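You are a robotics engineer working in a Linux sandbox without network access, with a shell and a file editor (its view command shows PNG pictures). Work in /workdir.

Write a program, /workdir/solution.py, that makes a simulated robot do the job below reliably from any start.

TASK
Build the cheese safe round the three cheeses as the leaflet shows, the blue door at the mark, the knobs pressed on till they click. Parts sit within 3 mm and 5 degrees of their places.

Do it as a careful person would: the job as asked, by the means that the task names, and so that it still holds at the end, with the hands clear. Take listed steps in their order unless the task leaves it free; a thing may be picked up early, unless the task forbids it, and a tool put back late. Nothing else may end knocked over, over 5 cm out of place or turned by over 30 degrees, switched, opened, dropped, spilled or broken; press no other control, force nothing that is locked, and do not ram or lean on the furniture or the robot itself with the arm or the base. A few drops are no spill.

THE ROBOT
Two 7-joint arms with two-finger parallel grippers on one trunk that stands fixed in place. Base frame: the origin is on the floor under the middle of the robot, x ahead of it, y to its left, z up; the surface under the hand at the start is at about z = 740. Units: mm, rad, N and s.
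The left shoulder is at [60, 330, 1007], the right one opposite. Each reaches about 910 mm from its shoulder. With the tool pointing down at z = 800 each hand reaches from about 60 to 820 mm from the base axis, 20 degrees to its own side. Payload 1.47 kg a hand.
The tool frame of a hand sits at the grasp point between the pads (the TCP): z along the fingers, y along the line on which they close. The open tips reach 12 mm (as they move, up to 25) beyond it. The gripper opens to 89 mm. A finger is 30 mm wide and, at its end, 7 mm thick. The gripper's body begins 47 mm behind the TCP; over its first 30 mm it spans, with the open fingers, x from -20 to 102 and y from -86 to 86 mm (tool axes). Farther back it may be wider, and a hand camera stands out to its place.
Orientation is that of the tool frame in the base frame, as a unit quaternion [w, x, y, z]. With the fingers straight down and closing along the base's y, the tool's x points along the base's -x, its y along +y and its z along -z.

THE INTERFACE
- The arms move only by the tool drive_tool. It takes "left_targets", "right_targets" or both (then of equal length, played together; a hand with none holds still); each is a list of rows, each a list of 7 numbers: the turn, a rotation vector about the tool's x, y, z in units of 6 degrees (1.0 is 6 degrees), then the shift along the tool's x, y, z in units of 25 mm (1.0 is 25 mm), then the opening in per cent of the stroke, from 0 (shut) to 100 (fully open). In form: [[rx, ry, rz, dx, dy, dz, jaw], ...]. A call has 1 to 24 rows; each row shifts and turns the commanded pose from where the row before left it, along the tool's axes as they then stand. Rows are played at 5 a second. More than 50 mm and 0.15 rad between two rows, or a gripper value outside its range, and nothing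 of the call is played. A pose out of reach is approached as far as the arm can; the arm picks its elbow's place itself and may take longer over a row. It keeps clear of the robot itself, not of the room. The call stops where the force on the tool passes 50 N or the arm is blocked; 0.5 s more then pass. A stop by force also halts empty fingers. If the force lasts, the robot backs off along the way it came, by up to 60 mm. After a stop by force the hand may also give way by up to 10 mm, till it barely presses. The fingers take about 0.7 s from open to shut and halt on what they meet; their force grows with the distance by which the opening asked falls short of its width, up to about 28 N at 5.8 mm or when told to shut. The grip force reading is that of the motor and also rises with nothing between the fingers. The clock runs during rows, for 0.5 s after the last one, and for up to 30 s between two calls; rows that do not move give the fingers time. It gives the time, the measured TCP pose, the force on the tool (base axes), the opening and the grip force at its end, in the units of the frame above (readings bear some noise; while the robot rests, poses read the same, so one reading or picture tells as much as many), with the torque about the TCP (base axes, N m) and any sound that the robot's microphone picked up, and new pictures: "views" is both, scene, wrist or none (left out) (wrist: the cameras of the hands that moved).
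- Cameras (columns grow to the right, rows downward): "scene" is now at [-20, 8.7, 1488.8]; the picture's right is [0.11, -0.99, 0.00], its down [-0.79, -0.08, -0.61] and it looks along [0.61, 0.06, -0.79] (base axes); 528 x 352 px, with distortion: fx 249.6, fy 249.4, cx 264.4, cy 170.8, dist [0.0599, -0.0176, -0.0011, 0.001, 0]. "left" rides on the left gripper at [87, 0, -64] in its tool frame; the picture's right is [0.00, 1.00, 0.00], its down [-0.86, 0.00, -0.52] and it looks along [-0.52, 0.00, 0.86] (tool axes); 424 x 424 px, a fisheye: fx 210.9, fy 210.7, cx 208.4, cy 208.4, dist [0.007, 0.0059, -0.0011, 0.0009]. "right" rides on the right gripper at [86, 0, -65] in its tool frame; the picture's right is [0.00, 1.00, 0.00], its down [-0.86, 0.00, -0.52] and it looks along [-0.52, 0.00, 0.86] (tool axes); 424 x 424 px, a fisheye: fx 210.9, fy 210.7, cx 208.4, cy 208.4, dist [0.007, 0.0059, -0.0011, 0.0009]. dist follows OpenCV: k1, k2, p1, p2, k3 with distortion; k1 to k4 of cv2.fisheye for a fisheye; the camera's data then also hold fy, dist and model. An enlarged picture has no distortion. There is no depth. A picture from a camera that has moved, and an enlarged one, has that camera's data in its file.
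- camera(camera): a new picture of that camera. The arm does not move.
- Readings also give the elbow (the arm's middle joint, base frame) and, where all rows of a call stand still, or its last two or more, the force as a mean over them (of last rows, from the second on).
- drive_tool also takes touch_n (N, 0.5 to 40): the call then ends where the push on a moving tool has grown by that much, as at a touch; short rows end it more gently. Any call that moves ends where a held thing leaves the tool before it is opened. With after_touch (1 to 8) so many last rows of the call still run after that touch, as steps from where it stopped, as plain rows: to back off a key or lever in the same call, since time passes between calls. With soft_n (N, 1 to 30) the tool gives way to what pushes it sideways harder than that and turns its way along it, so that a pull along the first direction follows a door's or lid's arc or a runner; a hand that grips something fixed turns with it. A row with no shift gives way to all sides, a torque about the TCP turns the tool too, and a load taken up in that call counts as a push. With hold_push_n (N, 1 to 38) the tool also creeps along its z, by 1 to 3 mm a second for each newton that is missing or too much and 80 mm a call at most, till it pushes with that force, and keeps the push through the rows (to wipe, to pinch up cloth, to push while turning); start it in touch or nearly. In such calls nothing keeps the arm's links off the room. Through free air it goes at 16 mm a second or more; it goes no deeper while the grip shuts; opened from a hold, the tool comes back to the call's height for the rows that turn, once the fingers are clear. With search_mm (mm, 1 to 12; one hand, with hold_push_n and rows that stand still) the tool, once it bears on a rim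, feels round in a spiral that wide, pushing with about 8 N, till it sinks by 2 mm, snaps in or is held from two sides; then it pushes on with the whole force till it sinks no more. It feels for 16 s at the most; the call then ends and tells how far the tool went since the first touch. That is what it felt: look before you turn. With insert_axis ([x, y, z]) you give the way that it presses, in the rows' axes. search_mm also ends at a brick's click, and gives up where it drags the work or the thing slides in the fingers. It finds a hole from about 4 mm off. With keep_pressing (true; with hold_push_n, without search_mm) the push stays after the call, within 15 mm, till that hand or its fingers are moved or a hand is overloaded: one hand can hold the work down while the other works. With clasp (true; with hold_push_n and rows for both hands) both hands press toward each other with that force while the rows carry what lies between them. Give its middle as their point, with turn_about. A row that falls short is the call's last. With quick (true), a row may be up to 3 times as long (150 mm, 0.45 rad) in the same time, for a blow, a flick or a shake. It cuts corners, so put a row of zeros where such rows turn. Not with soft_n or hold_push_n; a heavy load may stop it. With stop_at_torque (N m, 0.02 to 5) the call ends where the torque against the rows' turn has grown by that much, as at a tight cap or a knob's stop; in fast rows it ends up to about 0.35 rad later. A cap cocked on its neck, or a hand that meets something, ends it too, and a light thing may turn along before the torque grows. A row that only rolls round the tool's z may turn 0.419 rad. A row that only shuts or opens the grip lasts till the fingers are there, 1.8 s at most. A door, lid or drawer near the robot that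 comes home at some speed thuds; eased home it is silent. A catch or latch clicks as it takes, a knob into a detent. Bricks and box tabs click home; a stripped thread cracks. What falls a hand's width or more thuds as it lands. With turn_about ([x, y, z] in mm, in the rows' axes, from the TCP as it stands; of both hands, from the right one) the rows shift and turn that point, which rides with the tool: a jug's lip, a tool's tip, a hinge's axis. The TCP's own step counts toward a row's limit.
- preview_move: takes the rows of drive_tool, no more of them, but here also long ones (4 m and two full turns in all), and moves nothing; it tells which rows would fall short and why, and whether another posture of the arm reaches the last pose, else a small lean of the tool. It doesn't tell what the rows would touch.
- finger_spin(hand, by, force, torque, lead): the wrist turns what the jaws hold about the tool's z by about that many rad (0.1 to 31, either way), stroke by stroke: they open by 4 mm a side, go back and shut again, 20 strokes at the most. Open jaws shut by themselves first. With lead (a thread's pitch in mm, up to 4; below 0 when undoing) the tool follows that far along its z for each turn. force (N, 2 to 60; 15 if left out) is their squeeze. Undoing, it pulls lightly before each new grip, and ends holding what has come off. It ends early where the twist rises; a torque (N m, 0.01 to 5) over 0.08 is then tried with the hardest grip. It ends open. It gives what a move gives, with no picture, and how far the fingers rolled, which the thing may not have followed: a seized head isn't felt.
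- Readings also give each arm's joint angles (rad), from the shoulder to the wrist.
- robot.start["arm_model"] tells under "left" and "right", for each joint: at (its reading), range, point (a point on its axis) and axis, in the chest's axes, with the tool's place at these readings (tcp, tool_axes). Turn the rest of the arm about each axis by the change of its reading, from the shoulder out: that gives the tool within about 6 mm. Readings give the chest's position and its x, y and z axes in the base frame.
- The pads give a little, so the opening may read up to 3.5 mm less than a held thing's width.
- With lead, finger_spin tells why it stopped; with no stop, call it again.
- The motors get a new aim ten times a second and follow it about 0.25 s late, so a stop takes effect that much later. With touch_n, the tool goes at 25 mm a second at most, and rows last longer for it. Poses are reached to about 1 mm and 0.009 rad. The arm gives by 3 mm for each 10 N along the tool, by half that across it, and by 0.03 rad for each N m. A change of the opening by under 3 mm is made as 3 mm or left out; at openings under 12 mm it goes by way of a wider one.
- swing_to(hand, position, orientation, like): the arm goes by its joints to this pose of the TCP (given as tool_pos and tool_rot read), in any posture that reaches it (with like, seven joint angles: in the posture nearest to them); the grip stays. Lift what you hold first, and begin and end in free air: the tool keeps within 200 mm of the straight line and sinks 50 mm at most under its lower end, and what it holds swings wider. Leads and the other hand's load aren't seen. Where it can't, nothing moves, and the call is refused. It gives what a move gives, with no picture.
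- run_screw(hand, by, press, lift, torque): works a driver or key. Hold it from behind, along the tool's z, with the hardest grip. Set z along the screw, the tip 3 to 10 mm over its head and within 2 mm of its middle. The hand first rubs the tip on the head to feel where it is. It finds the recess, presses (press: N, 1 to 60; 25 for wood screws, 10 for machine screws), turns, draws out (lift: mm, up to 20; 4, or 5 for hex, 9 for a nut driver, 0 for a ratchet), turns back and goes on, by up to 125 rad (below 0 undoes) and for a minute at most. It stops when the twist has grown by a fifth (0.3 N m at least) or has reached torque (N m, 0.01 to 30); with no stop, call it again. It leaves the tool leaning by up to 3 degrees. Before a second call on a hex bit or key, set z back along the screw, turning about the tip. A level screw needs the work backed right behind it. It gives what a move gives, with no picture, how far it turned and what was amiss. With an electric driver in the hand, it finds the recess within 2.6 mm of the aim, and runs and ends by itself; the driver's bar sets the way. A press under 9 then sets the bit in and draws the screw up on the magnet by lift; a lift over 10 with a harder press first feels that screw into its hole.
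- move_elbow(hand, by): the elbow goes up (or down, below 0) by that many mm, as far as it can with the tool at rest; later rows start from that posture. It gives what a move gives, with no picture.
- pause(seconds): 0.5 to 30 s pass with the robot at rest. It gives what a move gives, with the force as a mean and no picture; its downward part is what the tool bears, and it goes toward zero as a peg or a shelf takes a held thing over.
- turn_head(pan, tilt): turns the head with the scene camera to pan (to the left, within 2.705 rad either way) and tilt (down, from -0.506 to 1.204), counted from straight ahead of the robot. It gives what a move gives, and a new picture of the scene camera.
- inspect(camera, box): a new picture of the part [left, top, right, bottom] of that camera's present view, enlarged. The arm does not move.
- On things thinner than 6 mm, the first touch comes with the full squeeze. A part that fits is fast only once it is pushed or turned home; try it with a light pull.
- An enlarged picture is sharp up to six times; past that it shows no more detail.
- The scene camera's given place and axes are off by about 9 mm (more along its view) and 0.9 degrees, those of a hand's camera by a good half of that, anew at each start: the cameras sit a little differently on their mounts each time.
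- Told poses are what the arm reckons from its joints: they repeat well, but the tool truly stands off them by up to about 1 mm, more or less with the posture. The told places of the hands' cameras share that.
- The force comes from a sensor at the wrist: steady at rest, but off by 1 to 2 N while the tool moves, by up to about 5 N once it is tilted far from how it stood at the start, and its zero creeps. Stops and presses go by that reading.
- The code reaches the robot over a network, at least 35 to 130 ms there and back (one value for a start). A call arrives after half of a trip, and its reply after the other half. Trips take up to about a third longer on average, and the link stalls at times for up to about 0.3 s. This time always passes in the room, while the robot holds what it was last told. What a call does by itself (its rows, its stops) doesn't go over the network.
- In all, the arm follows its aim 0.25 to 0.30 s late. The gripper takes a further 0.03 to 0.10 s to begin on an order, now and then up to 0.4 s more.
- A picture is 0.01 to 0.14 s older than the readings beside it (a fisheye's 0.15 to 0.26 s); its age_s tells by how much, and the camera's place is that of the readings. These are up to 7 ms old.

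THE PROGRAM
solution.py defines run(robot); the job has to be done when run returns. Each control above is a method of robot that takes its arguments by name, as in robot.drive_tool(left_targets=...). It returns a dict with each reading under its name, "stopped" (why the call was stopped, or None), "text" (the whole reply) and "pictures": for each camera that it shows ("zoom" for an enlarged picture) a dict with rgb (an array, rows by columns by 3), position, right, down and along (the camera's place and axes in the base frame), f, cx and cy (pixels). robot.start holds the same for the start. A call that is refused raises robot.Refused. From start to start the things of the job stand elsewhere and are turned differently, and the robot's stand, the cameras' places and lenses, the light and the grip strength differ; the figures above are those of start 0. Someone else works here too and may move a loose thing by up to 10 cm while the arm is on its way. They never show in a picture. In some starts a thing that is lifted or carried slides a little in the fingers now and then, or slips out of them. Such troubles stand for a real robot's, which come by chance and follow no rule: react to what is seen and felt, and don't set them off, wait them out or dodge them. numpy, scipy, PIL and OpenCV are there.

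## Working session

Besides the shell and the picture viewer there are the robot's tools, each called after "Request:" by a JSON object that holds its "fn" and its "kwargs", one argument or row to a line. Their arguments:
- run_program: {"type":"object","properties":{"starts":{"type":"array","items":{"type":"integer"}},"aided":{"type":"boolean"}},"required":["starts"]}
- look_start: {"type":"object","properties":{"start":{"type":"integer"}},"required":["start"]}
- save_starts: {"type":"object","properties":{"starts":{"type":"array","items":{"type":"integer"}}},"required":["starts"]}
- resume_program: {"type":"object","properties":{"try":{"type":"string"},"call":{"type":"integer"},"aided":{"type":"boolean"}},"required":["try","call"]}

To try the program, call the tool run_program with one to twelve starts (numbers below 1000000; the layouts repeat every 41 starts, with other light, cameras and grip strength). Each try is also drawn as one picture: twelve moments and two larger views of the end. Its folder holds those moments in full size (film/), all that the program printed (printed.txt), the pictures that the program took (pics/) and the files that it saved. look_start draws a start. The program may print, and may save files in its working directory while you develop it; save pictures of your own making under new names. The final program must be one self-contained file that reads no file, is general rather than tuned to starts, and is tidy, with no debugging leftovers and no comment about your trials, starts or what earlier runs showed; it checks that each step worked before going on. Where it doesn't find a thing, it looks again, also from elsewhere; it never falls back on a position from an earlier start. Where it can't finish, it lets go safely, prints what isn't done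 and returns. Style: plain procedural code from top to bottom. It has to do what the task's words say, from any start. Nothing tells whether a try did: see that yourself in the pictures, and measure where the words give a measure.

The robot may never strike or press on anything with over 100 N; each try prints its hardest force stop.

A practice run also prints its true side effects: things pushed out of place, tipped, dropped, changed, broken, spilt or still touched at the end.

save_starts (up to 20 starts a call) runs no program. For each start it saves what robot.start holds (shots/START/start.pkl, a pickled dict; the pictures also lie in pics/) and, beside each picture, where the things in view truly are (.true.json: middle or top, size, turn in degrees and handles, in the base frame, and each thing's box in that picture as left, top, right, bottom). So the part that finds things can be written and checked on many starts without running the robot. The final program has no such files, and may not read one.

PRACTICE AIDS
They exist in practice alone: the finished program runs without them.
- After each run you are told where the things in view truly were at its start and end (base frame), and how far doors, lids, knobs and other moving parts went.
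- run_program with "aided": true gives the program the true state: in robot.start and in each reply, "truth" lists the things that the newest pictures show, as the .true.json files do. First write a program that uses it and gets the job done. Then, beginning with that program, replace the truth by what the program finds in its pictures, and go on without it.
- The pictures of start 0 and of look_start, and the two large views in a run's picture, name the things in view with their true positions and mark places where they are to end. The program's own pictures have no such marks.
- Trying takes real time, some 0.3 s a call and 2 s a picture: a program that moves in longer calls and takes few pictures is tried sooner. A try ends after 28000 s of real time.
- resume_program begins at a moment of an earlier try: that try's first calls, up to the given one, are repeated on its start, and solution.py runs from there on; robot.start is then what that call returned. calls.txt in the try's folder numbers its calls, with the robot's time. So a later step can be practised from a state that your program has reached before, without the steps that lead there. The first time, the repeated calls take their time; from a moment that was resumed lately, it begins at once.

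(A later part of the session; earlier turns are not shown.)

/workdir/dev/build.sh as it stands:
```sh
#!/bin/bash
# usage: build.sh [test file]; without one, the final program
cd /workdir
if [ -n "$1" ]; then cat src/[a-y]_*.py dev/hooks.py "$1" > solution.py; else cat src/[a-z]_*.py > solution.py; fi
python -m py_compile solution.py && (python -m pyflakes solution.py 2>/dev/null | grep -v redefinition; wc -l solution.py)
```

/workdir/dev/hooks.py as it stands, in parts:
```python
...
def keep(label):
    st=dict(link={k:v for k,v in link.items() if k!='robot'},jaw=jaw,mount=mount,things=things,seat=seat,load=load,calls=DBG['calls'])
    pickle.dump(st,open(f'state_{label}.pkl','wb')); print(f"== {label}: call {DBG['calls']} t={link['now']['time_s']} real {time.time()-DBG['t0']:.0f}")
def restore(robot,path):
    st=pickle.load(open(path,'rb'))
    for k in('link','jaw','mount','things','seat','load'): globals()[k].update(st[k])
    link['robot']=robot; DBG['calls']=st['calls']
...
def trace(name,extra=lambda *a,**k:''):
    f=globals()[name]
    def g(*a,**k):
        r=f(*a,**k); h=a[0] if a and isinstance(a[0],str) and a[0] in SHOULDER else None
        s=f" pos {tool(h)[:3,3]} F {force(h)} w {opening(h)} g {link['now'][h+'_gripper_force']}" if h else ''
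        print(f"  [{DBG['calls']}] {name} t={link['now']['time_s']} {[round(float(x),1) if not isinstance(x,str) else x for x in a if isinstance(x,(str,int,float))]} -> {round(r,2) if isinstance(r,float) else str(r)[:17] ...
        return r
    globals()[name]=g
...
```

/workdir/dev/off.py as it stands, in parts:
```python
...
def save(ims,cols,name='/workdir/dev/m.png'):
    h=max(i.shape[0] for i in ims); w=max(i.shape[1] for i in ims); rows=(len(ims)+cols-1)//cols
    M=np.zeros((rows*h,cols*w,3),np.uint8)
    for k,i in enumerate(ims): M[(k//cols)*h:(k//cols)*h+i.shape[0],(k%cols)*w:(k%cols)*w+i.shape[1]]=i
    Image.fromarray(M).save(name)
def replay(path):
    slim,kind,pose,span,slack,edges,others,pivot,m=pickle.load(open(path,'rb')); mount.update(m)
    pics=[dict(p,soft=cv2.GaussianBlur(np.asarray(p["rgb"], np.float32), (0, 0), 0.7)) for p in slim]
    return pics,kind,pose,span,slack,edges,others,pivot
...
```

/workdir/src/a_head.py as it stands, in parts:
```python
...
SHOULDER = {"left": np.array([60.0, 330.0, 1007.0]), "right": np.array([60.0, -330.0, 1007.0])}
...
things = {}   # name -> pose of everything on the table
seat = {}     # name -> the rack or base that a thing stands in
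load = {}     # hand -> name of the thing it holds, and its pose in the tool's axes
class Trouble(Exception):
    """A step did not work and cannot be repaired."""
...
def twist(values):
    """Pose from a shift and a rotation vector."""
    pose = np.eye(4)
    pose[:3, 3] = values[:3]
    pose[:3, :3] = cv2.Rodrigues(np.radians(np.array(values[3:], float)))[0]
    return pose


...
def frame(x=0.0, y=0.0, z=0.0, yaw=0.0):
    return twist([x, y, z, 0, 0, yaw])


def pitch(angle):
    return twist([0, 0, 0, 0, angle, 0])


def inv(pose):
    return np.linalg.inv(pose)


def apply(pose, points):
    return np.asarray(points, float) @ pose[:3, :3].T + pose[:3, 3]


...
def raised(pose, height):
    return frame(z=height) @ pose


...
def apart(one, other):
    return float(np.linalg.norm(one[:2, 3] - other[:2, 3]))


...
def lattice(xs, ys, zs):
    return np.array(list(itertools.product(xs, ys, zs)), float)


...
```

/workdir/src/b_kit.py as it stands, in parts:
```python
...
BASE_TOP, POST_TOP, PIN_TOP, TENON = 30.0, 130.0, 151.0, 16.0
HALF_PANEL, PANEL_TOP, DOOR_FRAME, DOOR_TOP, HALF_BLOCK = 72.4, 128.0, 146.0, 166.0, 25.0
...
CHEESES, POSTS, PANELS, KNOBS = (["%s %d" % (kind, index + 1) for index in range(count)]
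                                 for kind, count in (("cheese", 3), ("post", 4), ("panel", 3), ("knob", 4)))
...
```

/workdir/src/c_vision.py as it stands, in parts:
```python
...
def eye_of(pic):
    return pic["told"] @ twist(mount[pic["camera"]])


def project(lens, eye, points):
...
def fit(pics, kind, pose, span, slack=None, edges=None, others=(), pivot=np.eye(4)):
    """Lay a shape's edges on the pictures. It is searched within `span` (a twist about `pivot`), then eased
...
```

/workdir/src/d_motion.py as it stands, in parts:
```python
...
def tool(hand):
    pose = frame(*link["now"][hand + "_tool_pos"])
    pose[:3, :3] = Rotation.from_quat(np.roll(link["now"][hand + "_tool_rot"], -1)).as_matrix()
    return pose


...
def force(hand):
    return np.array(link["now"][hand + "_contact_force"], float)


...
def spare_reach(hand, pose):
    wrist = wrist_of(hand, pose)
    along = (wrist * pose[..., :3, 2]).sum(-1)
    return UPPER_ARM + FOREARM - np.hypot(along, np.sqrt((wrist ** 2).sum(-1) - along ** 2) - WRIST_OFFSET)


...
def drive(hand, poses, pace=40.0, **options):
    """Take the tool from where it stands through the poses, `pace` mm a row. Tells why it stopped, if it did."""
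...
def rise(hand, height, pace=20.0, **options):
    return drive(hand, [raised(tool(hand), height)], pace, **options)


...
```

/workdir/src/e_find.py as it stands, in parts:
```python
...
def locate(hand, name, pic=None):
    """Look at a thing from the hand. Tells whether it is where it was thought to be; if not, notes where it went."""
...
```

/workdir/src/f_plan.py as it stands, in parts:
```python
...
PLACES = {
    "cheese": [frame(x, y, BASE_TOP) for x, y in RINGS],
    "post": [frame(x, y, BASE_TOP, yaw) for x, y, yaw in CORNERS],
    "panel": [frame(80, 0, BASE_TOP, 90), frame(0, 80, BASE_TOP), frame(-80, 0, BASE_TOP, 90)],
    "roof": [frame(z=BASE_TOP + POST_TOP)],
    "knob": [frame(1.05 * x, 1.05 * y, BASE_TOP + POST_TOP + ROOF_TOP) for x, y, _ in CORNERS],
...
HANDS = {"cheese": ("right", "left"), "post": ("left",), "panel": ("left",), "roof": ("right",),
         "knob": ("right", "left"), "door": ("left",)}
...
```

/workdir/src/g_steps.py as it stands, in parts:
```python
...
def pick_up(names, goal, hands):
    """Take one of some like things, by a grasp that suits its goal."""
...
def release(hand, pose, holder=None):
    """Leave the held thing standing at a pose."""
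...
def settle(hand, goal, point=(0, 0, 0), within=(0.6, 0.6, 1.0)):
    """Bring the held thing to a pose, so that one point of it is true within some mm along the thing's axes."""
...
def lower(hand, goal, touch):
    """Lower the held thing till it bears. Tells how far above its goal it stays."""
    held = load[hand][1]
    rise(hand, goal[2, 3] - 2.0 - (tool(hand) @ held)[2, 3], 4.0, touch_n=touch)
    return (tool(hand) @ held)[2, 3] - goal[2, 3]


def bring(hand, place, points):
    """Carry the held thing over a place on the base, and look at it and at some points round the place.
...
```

View /workdir/runs/013_start1/film.png

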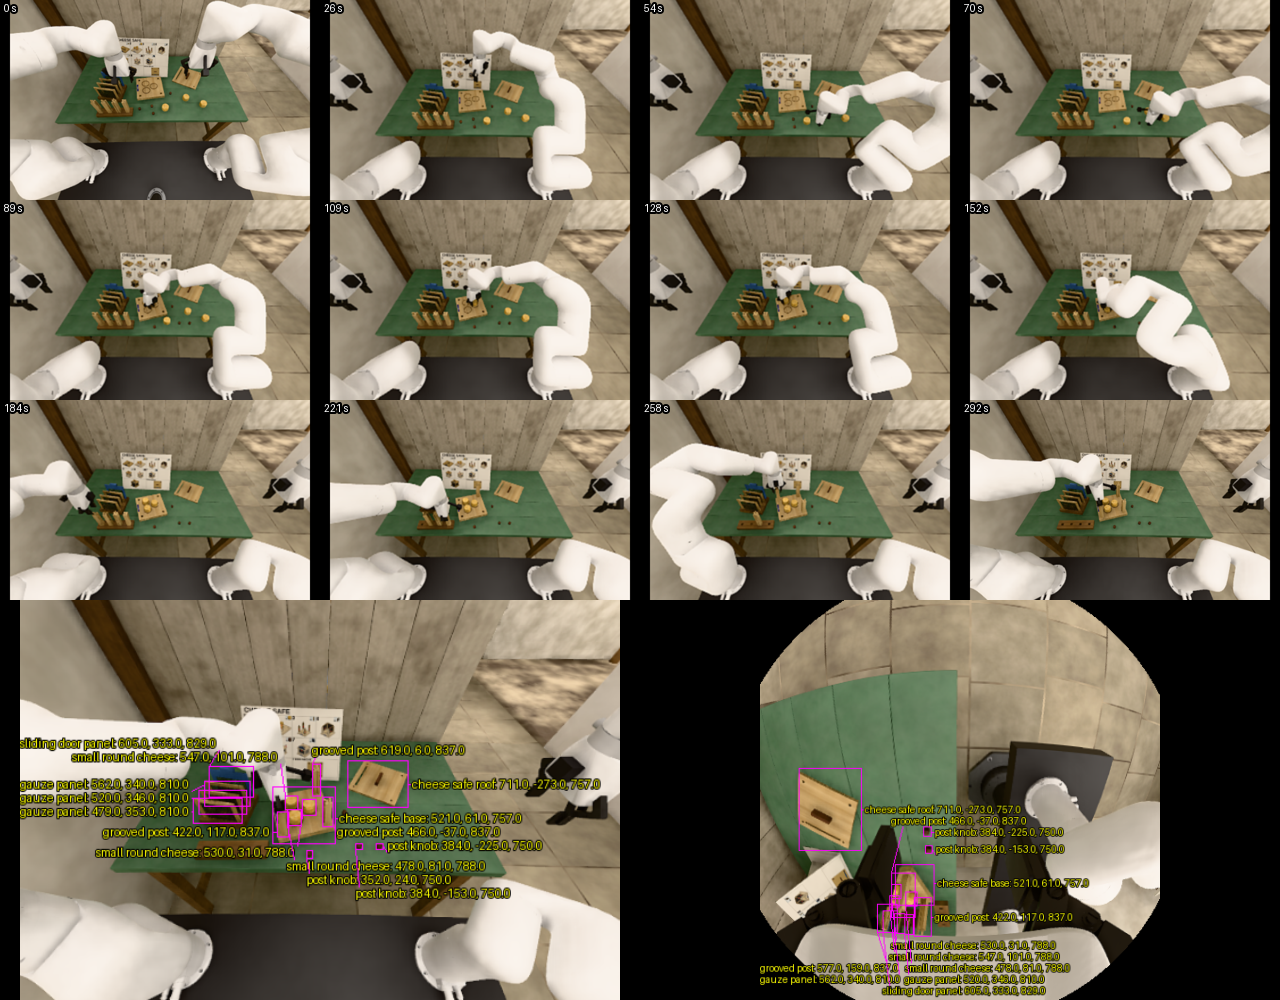

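```bash
cd /workdir && for t in 5 6 7 8; do echo "--- t$t"; cat dev/t$t.py | cut -c1-200; done; ls runs/00[5-7]_start0 runs/01[01]_start0 | head -60
```

```text
--- t5
def run(robot):
    init(robot); kinit(robot.start)
    swing('right',np.array([640,-40,900.]),ori(0))
    p0,R0=np.array([640,-40,900.]),ori(0)
    st={'c':np.zeros(3),'R':R0.copy()}
    log=[]
    def step(v,rv=(0,0,0),pic=True):
        R=st['R']; v=np.array(v,float)
        r=upd(robot.drive_tool(right_targets=[[float(x) for x in list(R.T@np.array(rv)/6)+list(R.T@v/25)+[100]]]))
        st['c']=st['c']+v; st['R']=Rot.from_rotvec(np.radians(rv)).as_matrix()@R
        p,Rm=pose('right')
        z=zoom('right',4) if pic else None
        Rc=np.array([z['right'],z['down'],z['along']]).T if pic else None
        if 'Rc' not in st: st['Rc']=Rc
        log.append((st['c'].copy(),st['R'].copy(),p,Rm,z))
        print('cmd',st['c'],np.degrees(Rot.from_matrix(st['R']@R0.T).as_rotvec()),'got',p-p0,np.degrees(Rot.from_matrix(Rc@st['Rc'].T).as_rotvec()))
    step((0,0,0))
    for v in [(.25,0,0)]*10+[(-.25,0,0)]*6+[(0,.25,0)]*10+[(0,-.25,0)]*6+[(0,0,-.25)]*8:
        step(v)
    for rv in [(0,0,.1)]*8+[(0,.1,0)]*8+[(.1,0,0)]*8:
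        step((0,0,0),rv)
    pickle.dump(log,open('log.pkl','wb'))
--- t6
def run(robot):
    init(robot); kinit(robot.start)
    T=robot.start['truth']
    def jaw(h,j):
        S['jaw'][h]=j
        r=upd(robot.drive_tool(**{h+'_targets':[[0,0,0,0,0,0,j]]})); print('jaw',r[h+'_gripper_width'],r[h+'_gripper_force'],r[h+'_contact_force'])
    def show(p,dz,yaws):
        for y in yaws:
            swing('left',np.array(p),ori(y))
            swing('right',*look_pose(np.array(p)+[0,0,dz],200,90,50))
            zoom('right',3)
    items=[('post',[362,259,880],ori(1+180),45,-135,(180,225)),('panel',[479,353,865],ori(-99),30,-110,(-90,180)),('door',[605,333,908],ori(-99),35,-150,(-90,180))]
    for name,g,R,j,dz,yaws in items:
        g=np.array(g,float)
        swing('left',g+[0,0,100],R); jaw('left',j)
        zoom('left',2)
        move('left',g,R); jaw('left',0); zoom('left',2)
        move('left',g+[0,0,170],R); upd(robot.camera(camera='left')); zoom('left',4,(208,170))
        print(upd(robot.pause(seconds=1))['left_contact_force'])
        show([480,60,1080.],dz,yaws)
        swing('left',g+[0,0,170],R)
        move('left',g+[0,0,40],R); move('left',g,R,touch_n=5,step=5); jaw('left',j); move('left',g+[0,0,150],R)
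--- t7
def run(robot):
    init(robot); kinit(robot.start)
    swing('left',np.array([300,500,1100.]),ori(90))
    swing('right',np.array([300,-500,1100.]),ori(-90))
    pic=upd(robot.turn_head(pan=0,tilt=0.85))['pictures']['scene']
    P=np.array([[250,620,740],[250,-680,740],[1000,500,1000],[1000,-500,1000.]])
    uv=proj(pic,P); lo=np.maximum(uv.min(0),0); hi=np.minimum(uv.max(0),[528,352])
    print(lo,hi)
    pics=[pic]
    xs=np.linspace(lo[0],hi[0],4); ys=np.linspace(lo[1],hi[1],3)
    for j in range(2):
        for i in range(3):
            pics.append(robot.inspect(camera='scene',box=[float(max(xs[i]-3,0)),float(max(ys[j]-3,0)),float(min(xs[i+1]+3,528)),float(min(ys[j+1]+3,352))])['pictures']['zoom'])
    pickle.dump(pics,open('survey.pkl','wb'))
--- t8
exec(open('/workdir/dev/off.py').read())
exec(open('/workdir/dev/lib0.py').read()); exec(open('/workdir/dev/kin.py').read())
st=pickle.load(open('/workdir/shots/0/start.pkl','rb')); kinit(st)
print(st.keys()); print(st['arm_model']['left']['range'],st['arm_model']['right']['range'])
for h in('left','right'):
  for T in (grip(500,0,900,30,0),grip(600,100,1000,-60,0),grip(600,-100,1000,80,20),grip(300,0,800,80,0)):
    print(h,ik(h,T[:3,3],T[:3,:3]), np.arctan2(T[1,3]-SHOULDER[h][1],T[0,3]-60).round(2))
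runs/005_start0:
calls.txt
film
film.png
pics
printed.txt
solution.py

runs/006_start0:
calls.txt
film
film.png
pics
printed.txt
solution.py

runs/007_start0:
calls.txt
film
film.png
log.pkl
pics
printed.txt
solution.py

runs/010_start0:
calls.txt
film
film.png
fit001.jpg
fit001.pkl
fit002.jpg
fit002.pkl
fit003.jpg
fit003.pkl
fit004.jpg
fit004.pkl
fit005.jpg
pics
printed.txt
solution.py
state_survey.pkl

runs/011_start0:
calls.txt
film
film.png
fit001.jpg
fit001.pkl
fit002.jpg
fit002.pkl
fit003.jpg
fit003.pkl
fit004.jpg
fit004.pkl
fit005.jpg
fit006.jpg
fit006.pkl
fit007.jpg
fit007.pkl
```

```bash
cd /workdir && cut -c1-140 runs/007_start0/printed.txt | head -70
```

```text
right swing t 2.3 like [ 0.46  0.68  0.    1.27  0.    1.19 -2.68] [0.] got [0.469, 0.684, -0.009, 1.262, 0.007, 1.196, -2.679] err [ 0.4 -0
cmd [0. 0. 0.] [0. 0. 0.] got [ 0.1 -0.4  0.3] [-0.  0.  0.]
cmd [0.25 0.   0.  ] [0. 0. 0.] got [ 0.1 -0.4  0.2] [-0.  0.  0.]
cmd [0.5 0.  0. ] [0. 0. 0.] got [ 0.1 -0.4  0.2] [-0.  0.  0.]
cmd [0.75 0.   0.  ] [0. 0. 0.] got [ 1.  -0.3 -0.2] [-0.01  0.02 -0.01]
cmd [1. 0. 0.] [0. 0. 0.] got [ 1.1 -0.2  0.1] [-0. -0.  0.]
cmd [1.25 0.   0.  ] [0. 0. 0.] got [ 1.1 -0.2  0. ] [-0.  0.  0.]
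cmd [1.5 0.  0. ] [0. 0. 0.] got [ 1.1 -0.2  0. ] [-0.  0.  0.]
cmd [1.75 0.   0.  ] [0. 0. 0.] got [ 1.1 -0.2  0. ] [-0.  0.  0.]
cmd [2. 0. 0.] [0. 0. 0.] got [ 2.1  0.  -0.1] [-0.02  0.02 -0.02]
cmd [2.25 0.   0.  ] [0. 0. 0.] got [2.  0.1 0. ] [-0.01  0.   -0.02]
cmd [2.5 0.  0. ] [0. 0. 0.] got [ 2.   0.1 -0.1] [-0.01  0.   -0.01]
cmd [2.25 0.   0.  ] [0. 0. 0.] got [ 2.   0.1 -0.1] [-0.01  0.   -0.01]
cmd [2. 0. 0.] [0. 0. 0.] got [ 2.   0.1 -0.1] [-0.01  0.   -0.02]
cmd [1.75 0.   0.  ] [0. 0. 0.] got [ 2.   0.1 -0.1] [-0.01  0.   -0.02]
cmd [1.5 0.  0. ] [0. 0. 0.] got [1.2 0.2 0.3] [-0.   -0.01  0.01]
cmd [1.25 0.   0.  ] [0. 0. 0.] got [1. 0. 0.] [-0.02  0.02 -0.  ]
cmd [1. 0. 0.] [0. 0. 0.] got [1. 0. 0.] [-0.01  0.01 -0.  ]
cmd [1.   0.25 0.  ] [0. 0. 0.] got [1. 0. 0.] [-0.02  0.02 -0.  ]
cmd [1.  0.5 0. ] [0. 0. 0.] got [1.  0.1 0. ] [-0.01  0.02 -0.  ]
cmd [1.   0.75 0.  ] [0. 0. 0.] got [0.6 1.  0.2] [-0.03  0.02  0.01]
cmd [1. 1. 0.] [0. 0. 0.] got [0.7 0.8 0.2] [-0.02  0.01  0.  ]
cmd [1.   1.25 0.  ] [0. 0. 0.] got [0.7 0.8 0.2] [-0.02  0.01 -0.  ]
cmd [1.  1.5 0. ] [0. 0. 0.] got [0.7 0.9 0.2] [-0.02  0.01  0.  ]
cmd [1.   1.75 0.  ] [0. 0. 0.] got [0.7 0.8 0.2] [-0.02  0.01  0.  ]
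cmd [1. 2. 0.] [0. 0. 0.] got [0.3 2.  0.1] [-0.03  0.02 -0.  ]
cmd [1.   2.25 0.  ] [0. 0. 0.] got [0.4 1.8 0.1] [-0.02  0.01 -0.01]
cmd [1.  2.5 0. ] [0. 0. 0.] got [0.4 1.9 0.1] [-0.03  0.01 -0.01]
cmd [1.   2.25 0.  ] [0. 0. 0.] got [0.4 1.8 0.1] [-0.02  0.01 -0.02]
cmd [1. 2. 0.] [0. 0. 0.] got [0.4 1.9 0.1] [-0.02  0.01 -0.01]
cmd [1.   1.75 0.  ] [0. 0. 0.] got [0.4 1.9 0.1] [-0.02  0.01 -0.02]
cmd [1.  1.5 0. ] [0. 0. 0.] got [0.8 1.  0. ] [ 0.01  0.01 -0.  ]
cmd [1.   1.25 0.  ] [0. 0. 0.] got [0.7 1.2 0. ] [-0.    0.02  0.01]
cmd [1. 1. 0.] [0. 0. 0.] got [0.7 1.2 0. ] [0.   0.02 0.  ]
cmd [ 1.    1.   -0.25] [0. 0. 0.] got [0.7 1.1 0. ] [0.   0.02 0.  ]
cmd [ 1.   1.  -0.5] [0. 0. 0.] got [0.7 1.2 0. ] [ 0.    0.02 -0.  ]
cmd [ 1.    1.   -0.75] [0. 0. 0.] got [ 0.8  0.9 -1. ] [-0.01 -0.   -0.01]
cmd [ 1.  1. -1.] [0. 0. 0.] got [ 0.7  0.9 -1.1] [-0.01  0.   -0.01]
cmd [ 1.    1.   -1.25] [0. 0. 0.] got [ 0.7  0.9 -1.1] [-0.01  0.   -0.01]
cmd [ 1.   1.  -1.5] [0. 0. 0.] got [ 0.7  0.8 -1.1] [-0.01  0.   -0.01]
cmd [ 1.    1.   -1.75] [0. 0. 0.] got [ 0.7  0.8 -1.1] [-0.01  0.   -0.01]
cmd [ 1.  1. -2.] [0. 0. 0.] got [ 0.7  0.8 -1.1] [-0.01  0.   -0.01]
cmd [ 1.  1. -2.] [0.  0.  0.1] got [ 0.8  0.9 -2. ] [-0.01  0.   -0.01]
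cmd [ 1.  1. -2.] [0.  0.  0.2] got [ 0.8  0.9 -1.1] [0.01 0.01 0.5 ]
cmd [ 1.  1. -2.] [0.  0.  0.3] got [ 0.8  0.9 -1.1] [-0.    0.01  0.5 ]
cmd [ 1.  1. -2.] [0.  0.  0.4] got [ 0.8  1.  -1.1] [0.   0.01 0.5 ]
cmd [ 1.  1. -2.] [0.  0.  0.5] got [ 0.8  0.9 -1.1] [0.   0.01 0.5 ]
cmd [ 1.  1. -2.] [0.  0.  0.6] got [ 0.8  1.  -1.1] [0.   0.01 0.5 ]
cmd [ 1.  1. -2.] [0.  0.  0.7] got [ 0.8  0.9 -1.1] [-0.01  0.01  1.  ]
cmd [ 1.  1. -2.] [0.  0.  0.8] got [ 0.8  1.  -1.1] [-0.02  0.02  1.  ]
cmd [ 1.  1. -2.] [0.  0.1 0.8] got [ 0.8  1.  -1.1] [-0.01  0.01  1.  ]
cmd [ 1.  1. -2.] [0.  0.2 0.8] got [ 0.8  1.  -1.1] [-0.02  0.02  1.  ]
cmd [ 1.  1. -2.] [0.  0.3 0.8] got [ 0.8  1.  -1.1] [-0.01  0.02  1.  ]
cmd [ 1.  1. -2.] [0.  0.4 0.8] got [ 0.7  0.7 -1.4] [-0.04  0.51  0.97]
cmd [ 1.  1. -2.] [0.  0.5 0.8] got [ 0.7  0.8 -1.4] [-0.05  0.51  0.99]
cmd [ 1.  1. -2.] [0.  0.6 0.8] got [ 0.7  0.8 -1.4] [-0.05  0.51  0.99]
cmd [ 1.  1. -2.] [0.  0.7 0.8] got [ 0.7  0.8 -1.4] [-0.05  0.51  0.99]
cmd [ 1.  1. -2.] [0.01 0.8  0.8 ] got [ 0.7  0.8 -1.4] [-0.05  0.51  0.99]
cmd [ 1.  1. -2.] [0.11 0.8  0.8 ] got [ 0.7  0.9 -1.4] [-0.05  0.51  0.99]
cmd [ 1.  1. -2.] [0.21 0.8  0.8 ] got [ 0.7  0.8 -1.4] [-0.05  0.51  0.99]
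cmd [ 1.  1. -2.] [0.31 0.8  0.8 ] got [ 0.7  0.7 -1.5] [0.44 0.57 1.  ]
cmd [ 1.  1. -2.] [0.41 0.8  0.8 ] got [ 0.7  0.7 -1.4] [0.43 0.56 1.01]
cmd [ 1.  1. -2.] [0.51 0.8  0.8 ] got [ 0.7  0.7 -1.4] [0.43 0.56 1.01]
cmd [ 1.  1. -2.] [0.61 0.8  0.8 ] got [ 0.7  0.7 -1.4] [0.43 0.56 1.01]
cmd [ 1.  1. -2.] [0.71 0.8  0.8 ] got [ 0.7  0.7 -1.4] [0.43 0.56 1.01]
cmd [ 1.  1. -2.] [0.81 0.79 0.81] got [ 0.8  0.6 -1.4] [0.95 0.61 1.  ]
```

```bash
cd /workdir && cat >> src/g_steps.py <<'EOF'


def post_at(pose):
    return min(POSTS, key=lambda name: apart(things[name], pose) if seat.get(name) == "base" else np.inf)


def mouth_of(goal):
    """The pose midway between the tops of the two grooves that take a sheet, and how far they lie from it."""
    ends = []
    for side in (-1, 1):
        grooves = apply(things[post_at(goal @ frame(80 * side))], [(7, 0, POST_TOP), (0, 7, POST_TOP)])
        ends.append(min(grooves, key=lambda groove: np.linalg.norm(groove - goal[:3, 3])))
    way = ends[1] - ends[0]
    return frame(*(ends[0] + way / 2), np.degrees(np.arctan2(way[1], way[0]))), np.linalg.norm(way) / 2


def dip(hand, depth):
    """Feel whether the held thing goes down freely by some mm. If it bears, it is taken back up."""
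    before, start = force(hand)[2], tool(hand)
    stopped = rise(hand, -depth, 2.0, touch_n=4.0)
    if not stopped and force(hand)[2] - before < 1.2:
        return True
    rise(hand, start[2, 3] - tool(hand)[2, 3])
    return False


def thread(hand, mouth, half):
    """Set the lower corners of the held sheet into their grooves, one after the other."""
    held = load[hand][1]
    side = max((-1, 1), key=lambda end: spare_reach(hand, mouth @ pitch(2.5 * end) @ inv(held)))
    first, second = frame(side * HALF_PANEL), frame(-side * HALF_PANEL)
    for across in (0, 0.8, -0.8, 1.6, -1.6, 2.4, -2.4):
        corner = mouth @ frame(side * (half - 2.3), across, 1.5)
        settle(hand, corner @ pitch(2.5 * side) @ inv(first), first[:3, 3], (1.0, 0.35, 0.8))
        if dip(hand, 4.5):
            break
    else:
        raise Trouble("the first corner does not find its groove")
    for swerve in (0, 0.8, -0.8, 1.6, -1.6, 2.4, -2.4):
        corner = mouth @ frame(side * (half - 2 * HALF_PANEL), across + swerve, 1.5)
        settle(hand, corner @ twist([0, 0, 0, 0, 2.0 * side, -side * swerve * 0.4]) @ inv(second), second[:3, 3], (0.5, 0.35, 0.8))
        if dip(hand, 4.5):
            return
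    raise Trouble("the second corner does not find its groove")


def put_panel(hand, place):
    place, pic = bring(hand, place, lattice([-95, 95], [-25, 25], [0, POST_TOP]))
    if not locate(hand, "base", pic):
        raise Trouble("the base has moved")
    locate(hand, post_at(tool(hand) @ frame(80)), pic)
    mouth, half = mouth_of(things["base"] @ place)
    thread(hand, mouth, half)
    goal = mouth @ frame(z=-POST_TOP)
    drive(hand, [raised(mouth, -8) @ inv(load[hand][1])], 4.0)
    if lower(hand, goal, 12.0) > 2.5:
        raise Trouble("the panel does not go down its grooves")
    release(hand, goal, "base")
EOF
cat > dev/r3.py <<'EOF'
trace('dip'); trace('mouth_of')
def run(robot):
    restore(robot,'/workdir/runs/013_start1/state_post4.pkl')
    for place in sorted(PLACES['panel'],key=lambda p:-apart(things['base']@p,frame(*SHOULDER['left']))):
        h=pick_up([n for n in PANELS if seat[n]!='base'],things['base']@place,HANDS['panel']); keep('held%d'%sum(seat.get(n)=='base' for n in PANELS)); put_panel(h,place); keep('panel%d'%sum(seat[n]=='base' for n in PANELS))
EOF
dev/build.sh dev/r3.py
```

```text
1283 solution.py
```

Request:
{"fn": "resume_program", "kwargs": {
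  "try": "013_start1",
  "call": 191
}}

```text
start 1: the program crashed; ended at 311 s after 12 calls; force stops 0; side effects: cs panel is still touched; picture: runs/014_start1/film.png
truly, at the start (base frame, mm): cheese safe base middle [583.0, 57.0, 757.0], turned -172.0 degrees; small round cheese middle [394.0, -62.0, 758.0], turned -5.0 degrees; small round cheese middle [481.0, -224.0, 758.0], turned -90.0 degrees; small round cheese middle [423.0, -344.0, 758.0], turned 95.0 degrees; grooved post middle [360.0, 379.0, 831.0], turned -89.0 degrees; grooved post middle [361.0, 319.0, 831.0], turned -89.0 degrees; grooved post middle [362.0, 259.0, 831.0], turned 91.0 degrees; grooved post middle [363.0, 199.0, 831.0], turned 1.0 degrees; gauze panel middle [479.0, 353.0, 810.0], turned -99.0 degrees; gauze panel middle [520.0, 346.0, 810.0], turned -99.0 degrees; gauze panel middle [562.0, 340.0, 810.0], turned -99.0 degrees; sliding door panel middle [605.0, 333.0, 829.0], turned -99.0 degrees; cheese safe roof middle [711.0, -273.0, 757.0], turned 153.0 degrees; post knob middle [352.0, 24.0, 750.0], turned 150.0 degrees; post knob middle [390.0, 124.0, 750.0], turned 153.0 degrees; post knob middle [412.0, 36.0, 750.0], turned -169.0 degrees
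truly, at the end (base frame, mm): cheese safe base middle [521.0, 61.0, 757.0], turned -164.0 degrees; small round cheese middle [530.0, 31.0, 788.0], turned -4.0 degrees; small round cheese middle [547.0, 101.0, 788.0], turned -89.0 degrees; small round cheese middle [478.0, 81.0, 788.0], turned 35.0 degrees; grooved post middle [619.0, 6.0, 837.0], turned 106.0 degrees; grooved post middle [577.0, 159.0, 837.0], turned -164.0 degrees; grooved post middle [422.0, 117.0, 837.0], turned -74.0 degrees; grooved post middle [466.0, -37.0, 837.0], turned 16.0 degrees; gauze panel middle [540.0, -17.0, 993.0], turned 16.0 degrees; gauze panel middle [520.0, 346.0, 810.0], turned -99.0 degrees; gauze panel middle [562.0, 340.0, 810.0], turned -99.0 degrees; sliding door panel middle [603.0, 333.0, 829.0], turned -99.0 degrees; cheese safe roof middle [711.0, -273.0, 757.0], turned 153.0 degrees; post knob middle [352.0, 24.0, 750.0], turned 150.0 degrees; post knob middle [384.0, -153.0, 750.0], turned 153.0 degrees; post knob middle [384.0, -225.0, 750.0], turned 176.0 degrees
  [194] fit#1 panel d[2.56 4.5  0.   0.   0.   3.24] share 0.82 at [479.24 351.66 746.  ] -98.8
  [197] set_jaw t=301.7 ['left', 0.0] ->  pos [478.7 351.2 879. ] F [ 0.2 -0.5  0.4] w 6.0 g 24.0 
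== held0: call 198 t=303.1 real 293
  [201] fit#2 panel d[-0.17  0.37 -5.5   0.13 -0.91 -0.07] share 0.89 at [538.5  -17.4  935.22] 15.3
  [201] fit#3 base d[0.31 0.19 0.   0.   0.   0.22] share 1.00 at [520.63  60.16 740.  ] -164.2
  [201] fit#4 post d[ 0.11 -0.46  0.   -0.    0.    0.69] share 0.54 at [619.14   5.12 770.  ] 106.6
Traceback (most recent call last):
  File "solution.py", line 1283, in run
    h=pick_up([n for n in PANELS if seat[n]!='base'],things['base']@place,HANDS['panel']); keep('held%d'%sum(seat.get(n)=='base' for n in PANELS)); put_panel(h,place); keep('panel%d'%sum(seat[n]=='base' for n in PANELS))
                                                                                                                                                    ~~~~~~~~~^^^^^^^^^
  File "solution.py", line 1223, in put_panel
    locate(hand, post_at(tool(hand) @ frame(80)), pic)
    ~~~~~~^^^^^^^^^^^^^^^^^^^^^^^^^^^^^^^^^^^^^^^^^^^^
  File "solution.py", line 815, in locate
    raise Trouble("the %s is not where it was" % kind_of(name))
<run_path>.Trouble: the post is not where it was
```

```bash
cd /workdir && cat dev/mont.py; ls runs/014_start1/pics; python dev/mont.py runs/014_start1 1 2 3 4
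```

```text
import sys, numpy as np
from PIL import Image
out=sys.argv[1]; cols=int(sys.argv[2]); ims=[Image.open(f).convert('RGB') for f in sys.argv[3:]]
w=max(i.width for i in ims); h=max(i.height for i in ims)
rows=(len(ims)+cols-1)//cols
M=Image.new('RGB',(w*cols,h*rows))
for k,i in enumerate(ims): M.paste(i,((k%cols)*w,(k//cols)*h))
M.save(out)
225_zoom.json
225_zoom.png
228_zoom.json
228_zoom.png
236_zoom.json
236_zoom.png
238_left.json
238_left.pngTraceback (most recent call last):
  File "/workdir/dev/mont.py", line 3, in <module>
    out=sys.argv[1]; cols=int(sys.argv[2]); ims=[Image.open(f).convert('RGB') for f in sys.argv[3:]]
                                                 ~~~~~~~~~~^^^
    fp = builtins.open(filename, "rb")
FileNotFoundError: [Errno 2] No such file or directory: '2'
```

```bash
cd /workdir && cat > dev/fits.sh <<'EOF'
#!/bin/bash
# usage: fits.sh RUN cols n1 n2 ...
r=$(ls -d /workdir/runs/$1*|head -1); c=$2; shift 2; f=""; for n in "$@"; do f="$f $r/fit$(printf %03d $n).jpg"; done
python /workdir/dev/mont.py /workdir/dev/m.png $c $f
EOF
chmod +x dev/fits.sh; dev/fits.sh 014 2 1 2 3 4
```

```text
(no output)
```

View /workdir/dev/m.png

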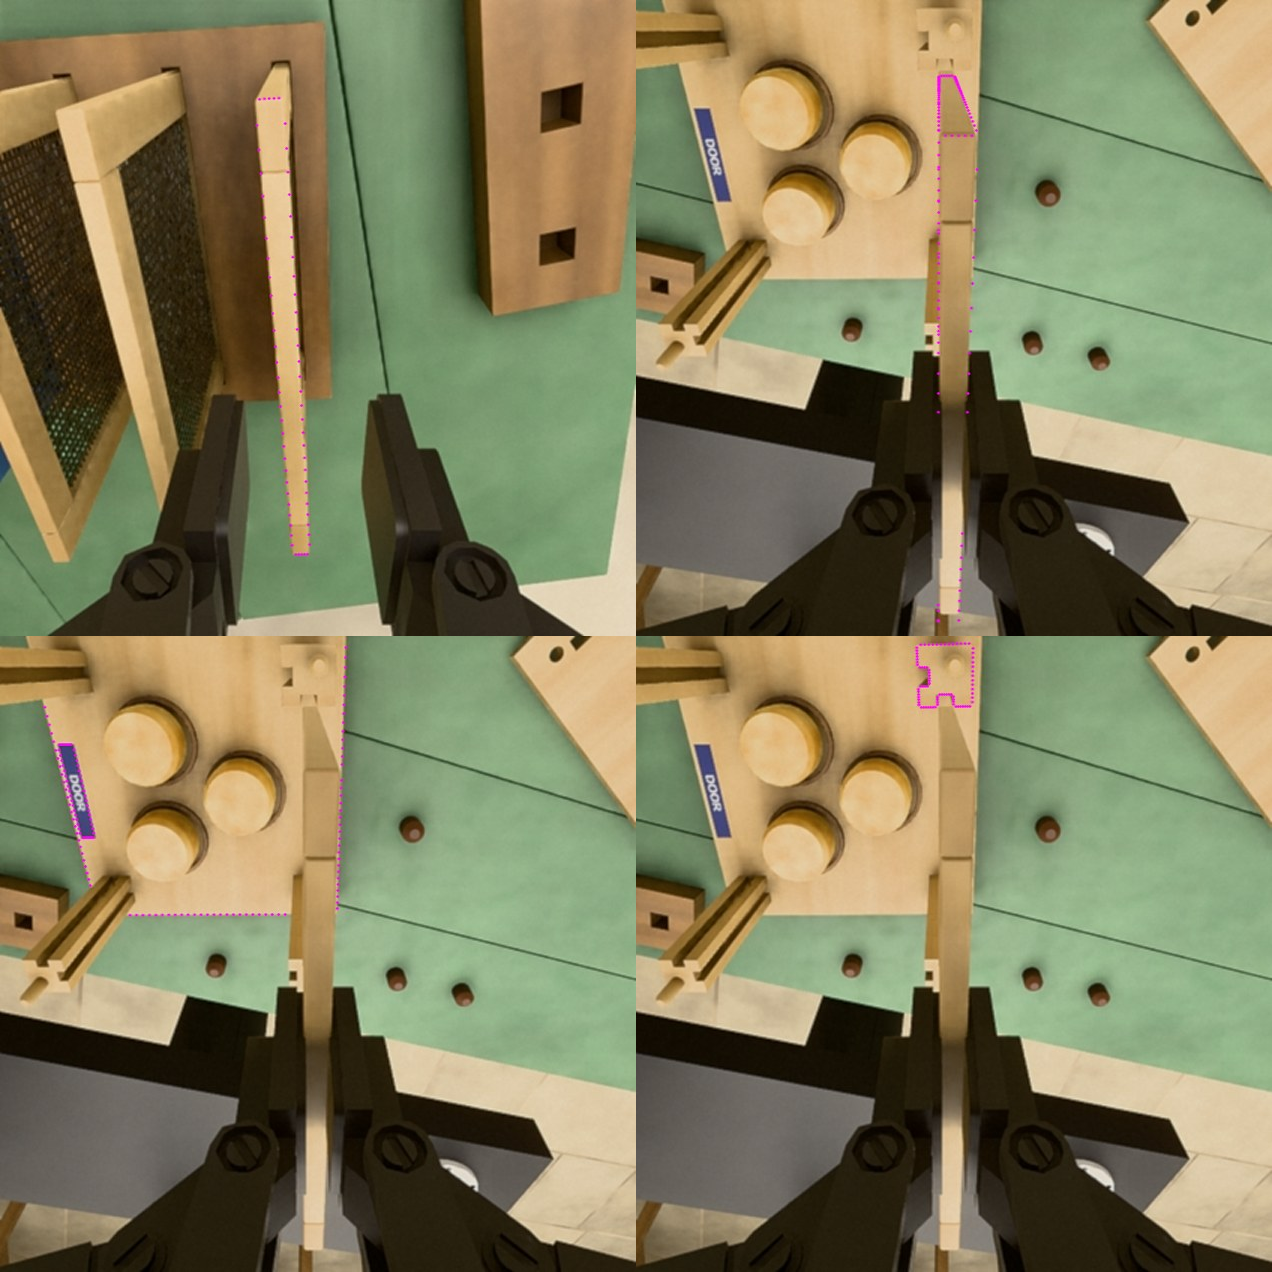

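```bash
cd /workdir && cat > dev/c.py <<'EOF'
exec(open('/workdir/dev/off.py').read())
ims=[]
for n in (14,22,25,32,41,43,20,31):
    pics,kind,pose,span,slack,edges,others,pivot=replay(f'/workdir/runs/013_start1/fit{n:03d}.pkl')
    Q,sh=fit(pics,kind,pose,span,slack,edges,others,pivot)
    u=project(pics[0],eye_of(pics[0]),apply(Q,[0,0,135])).astype(int)
    im=np.pad(np.asarray(pics[0]['rgb']),((100,100),(100,100),(0,0)))[u[1]+20:u[1]+180,u[0]+20:u[0]+180]
    ims.append(cv2.resize(im,None,fx=2,fy=2,interpolation=cv2.INTER_CUBIC))
save(ims,4)
EOF
python dev/c.py
```

```text
(no output)
```

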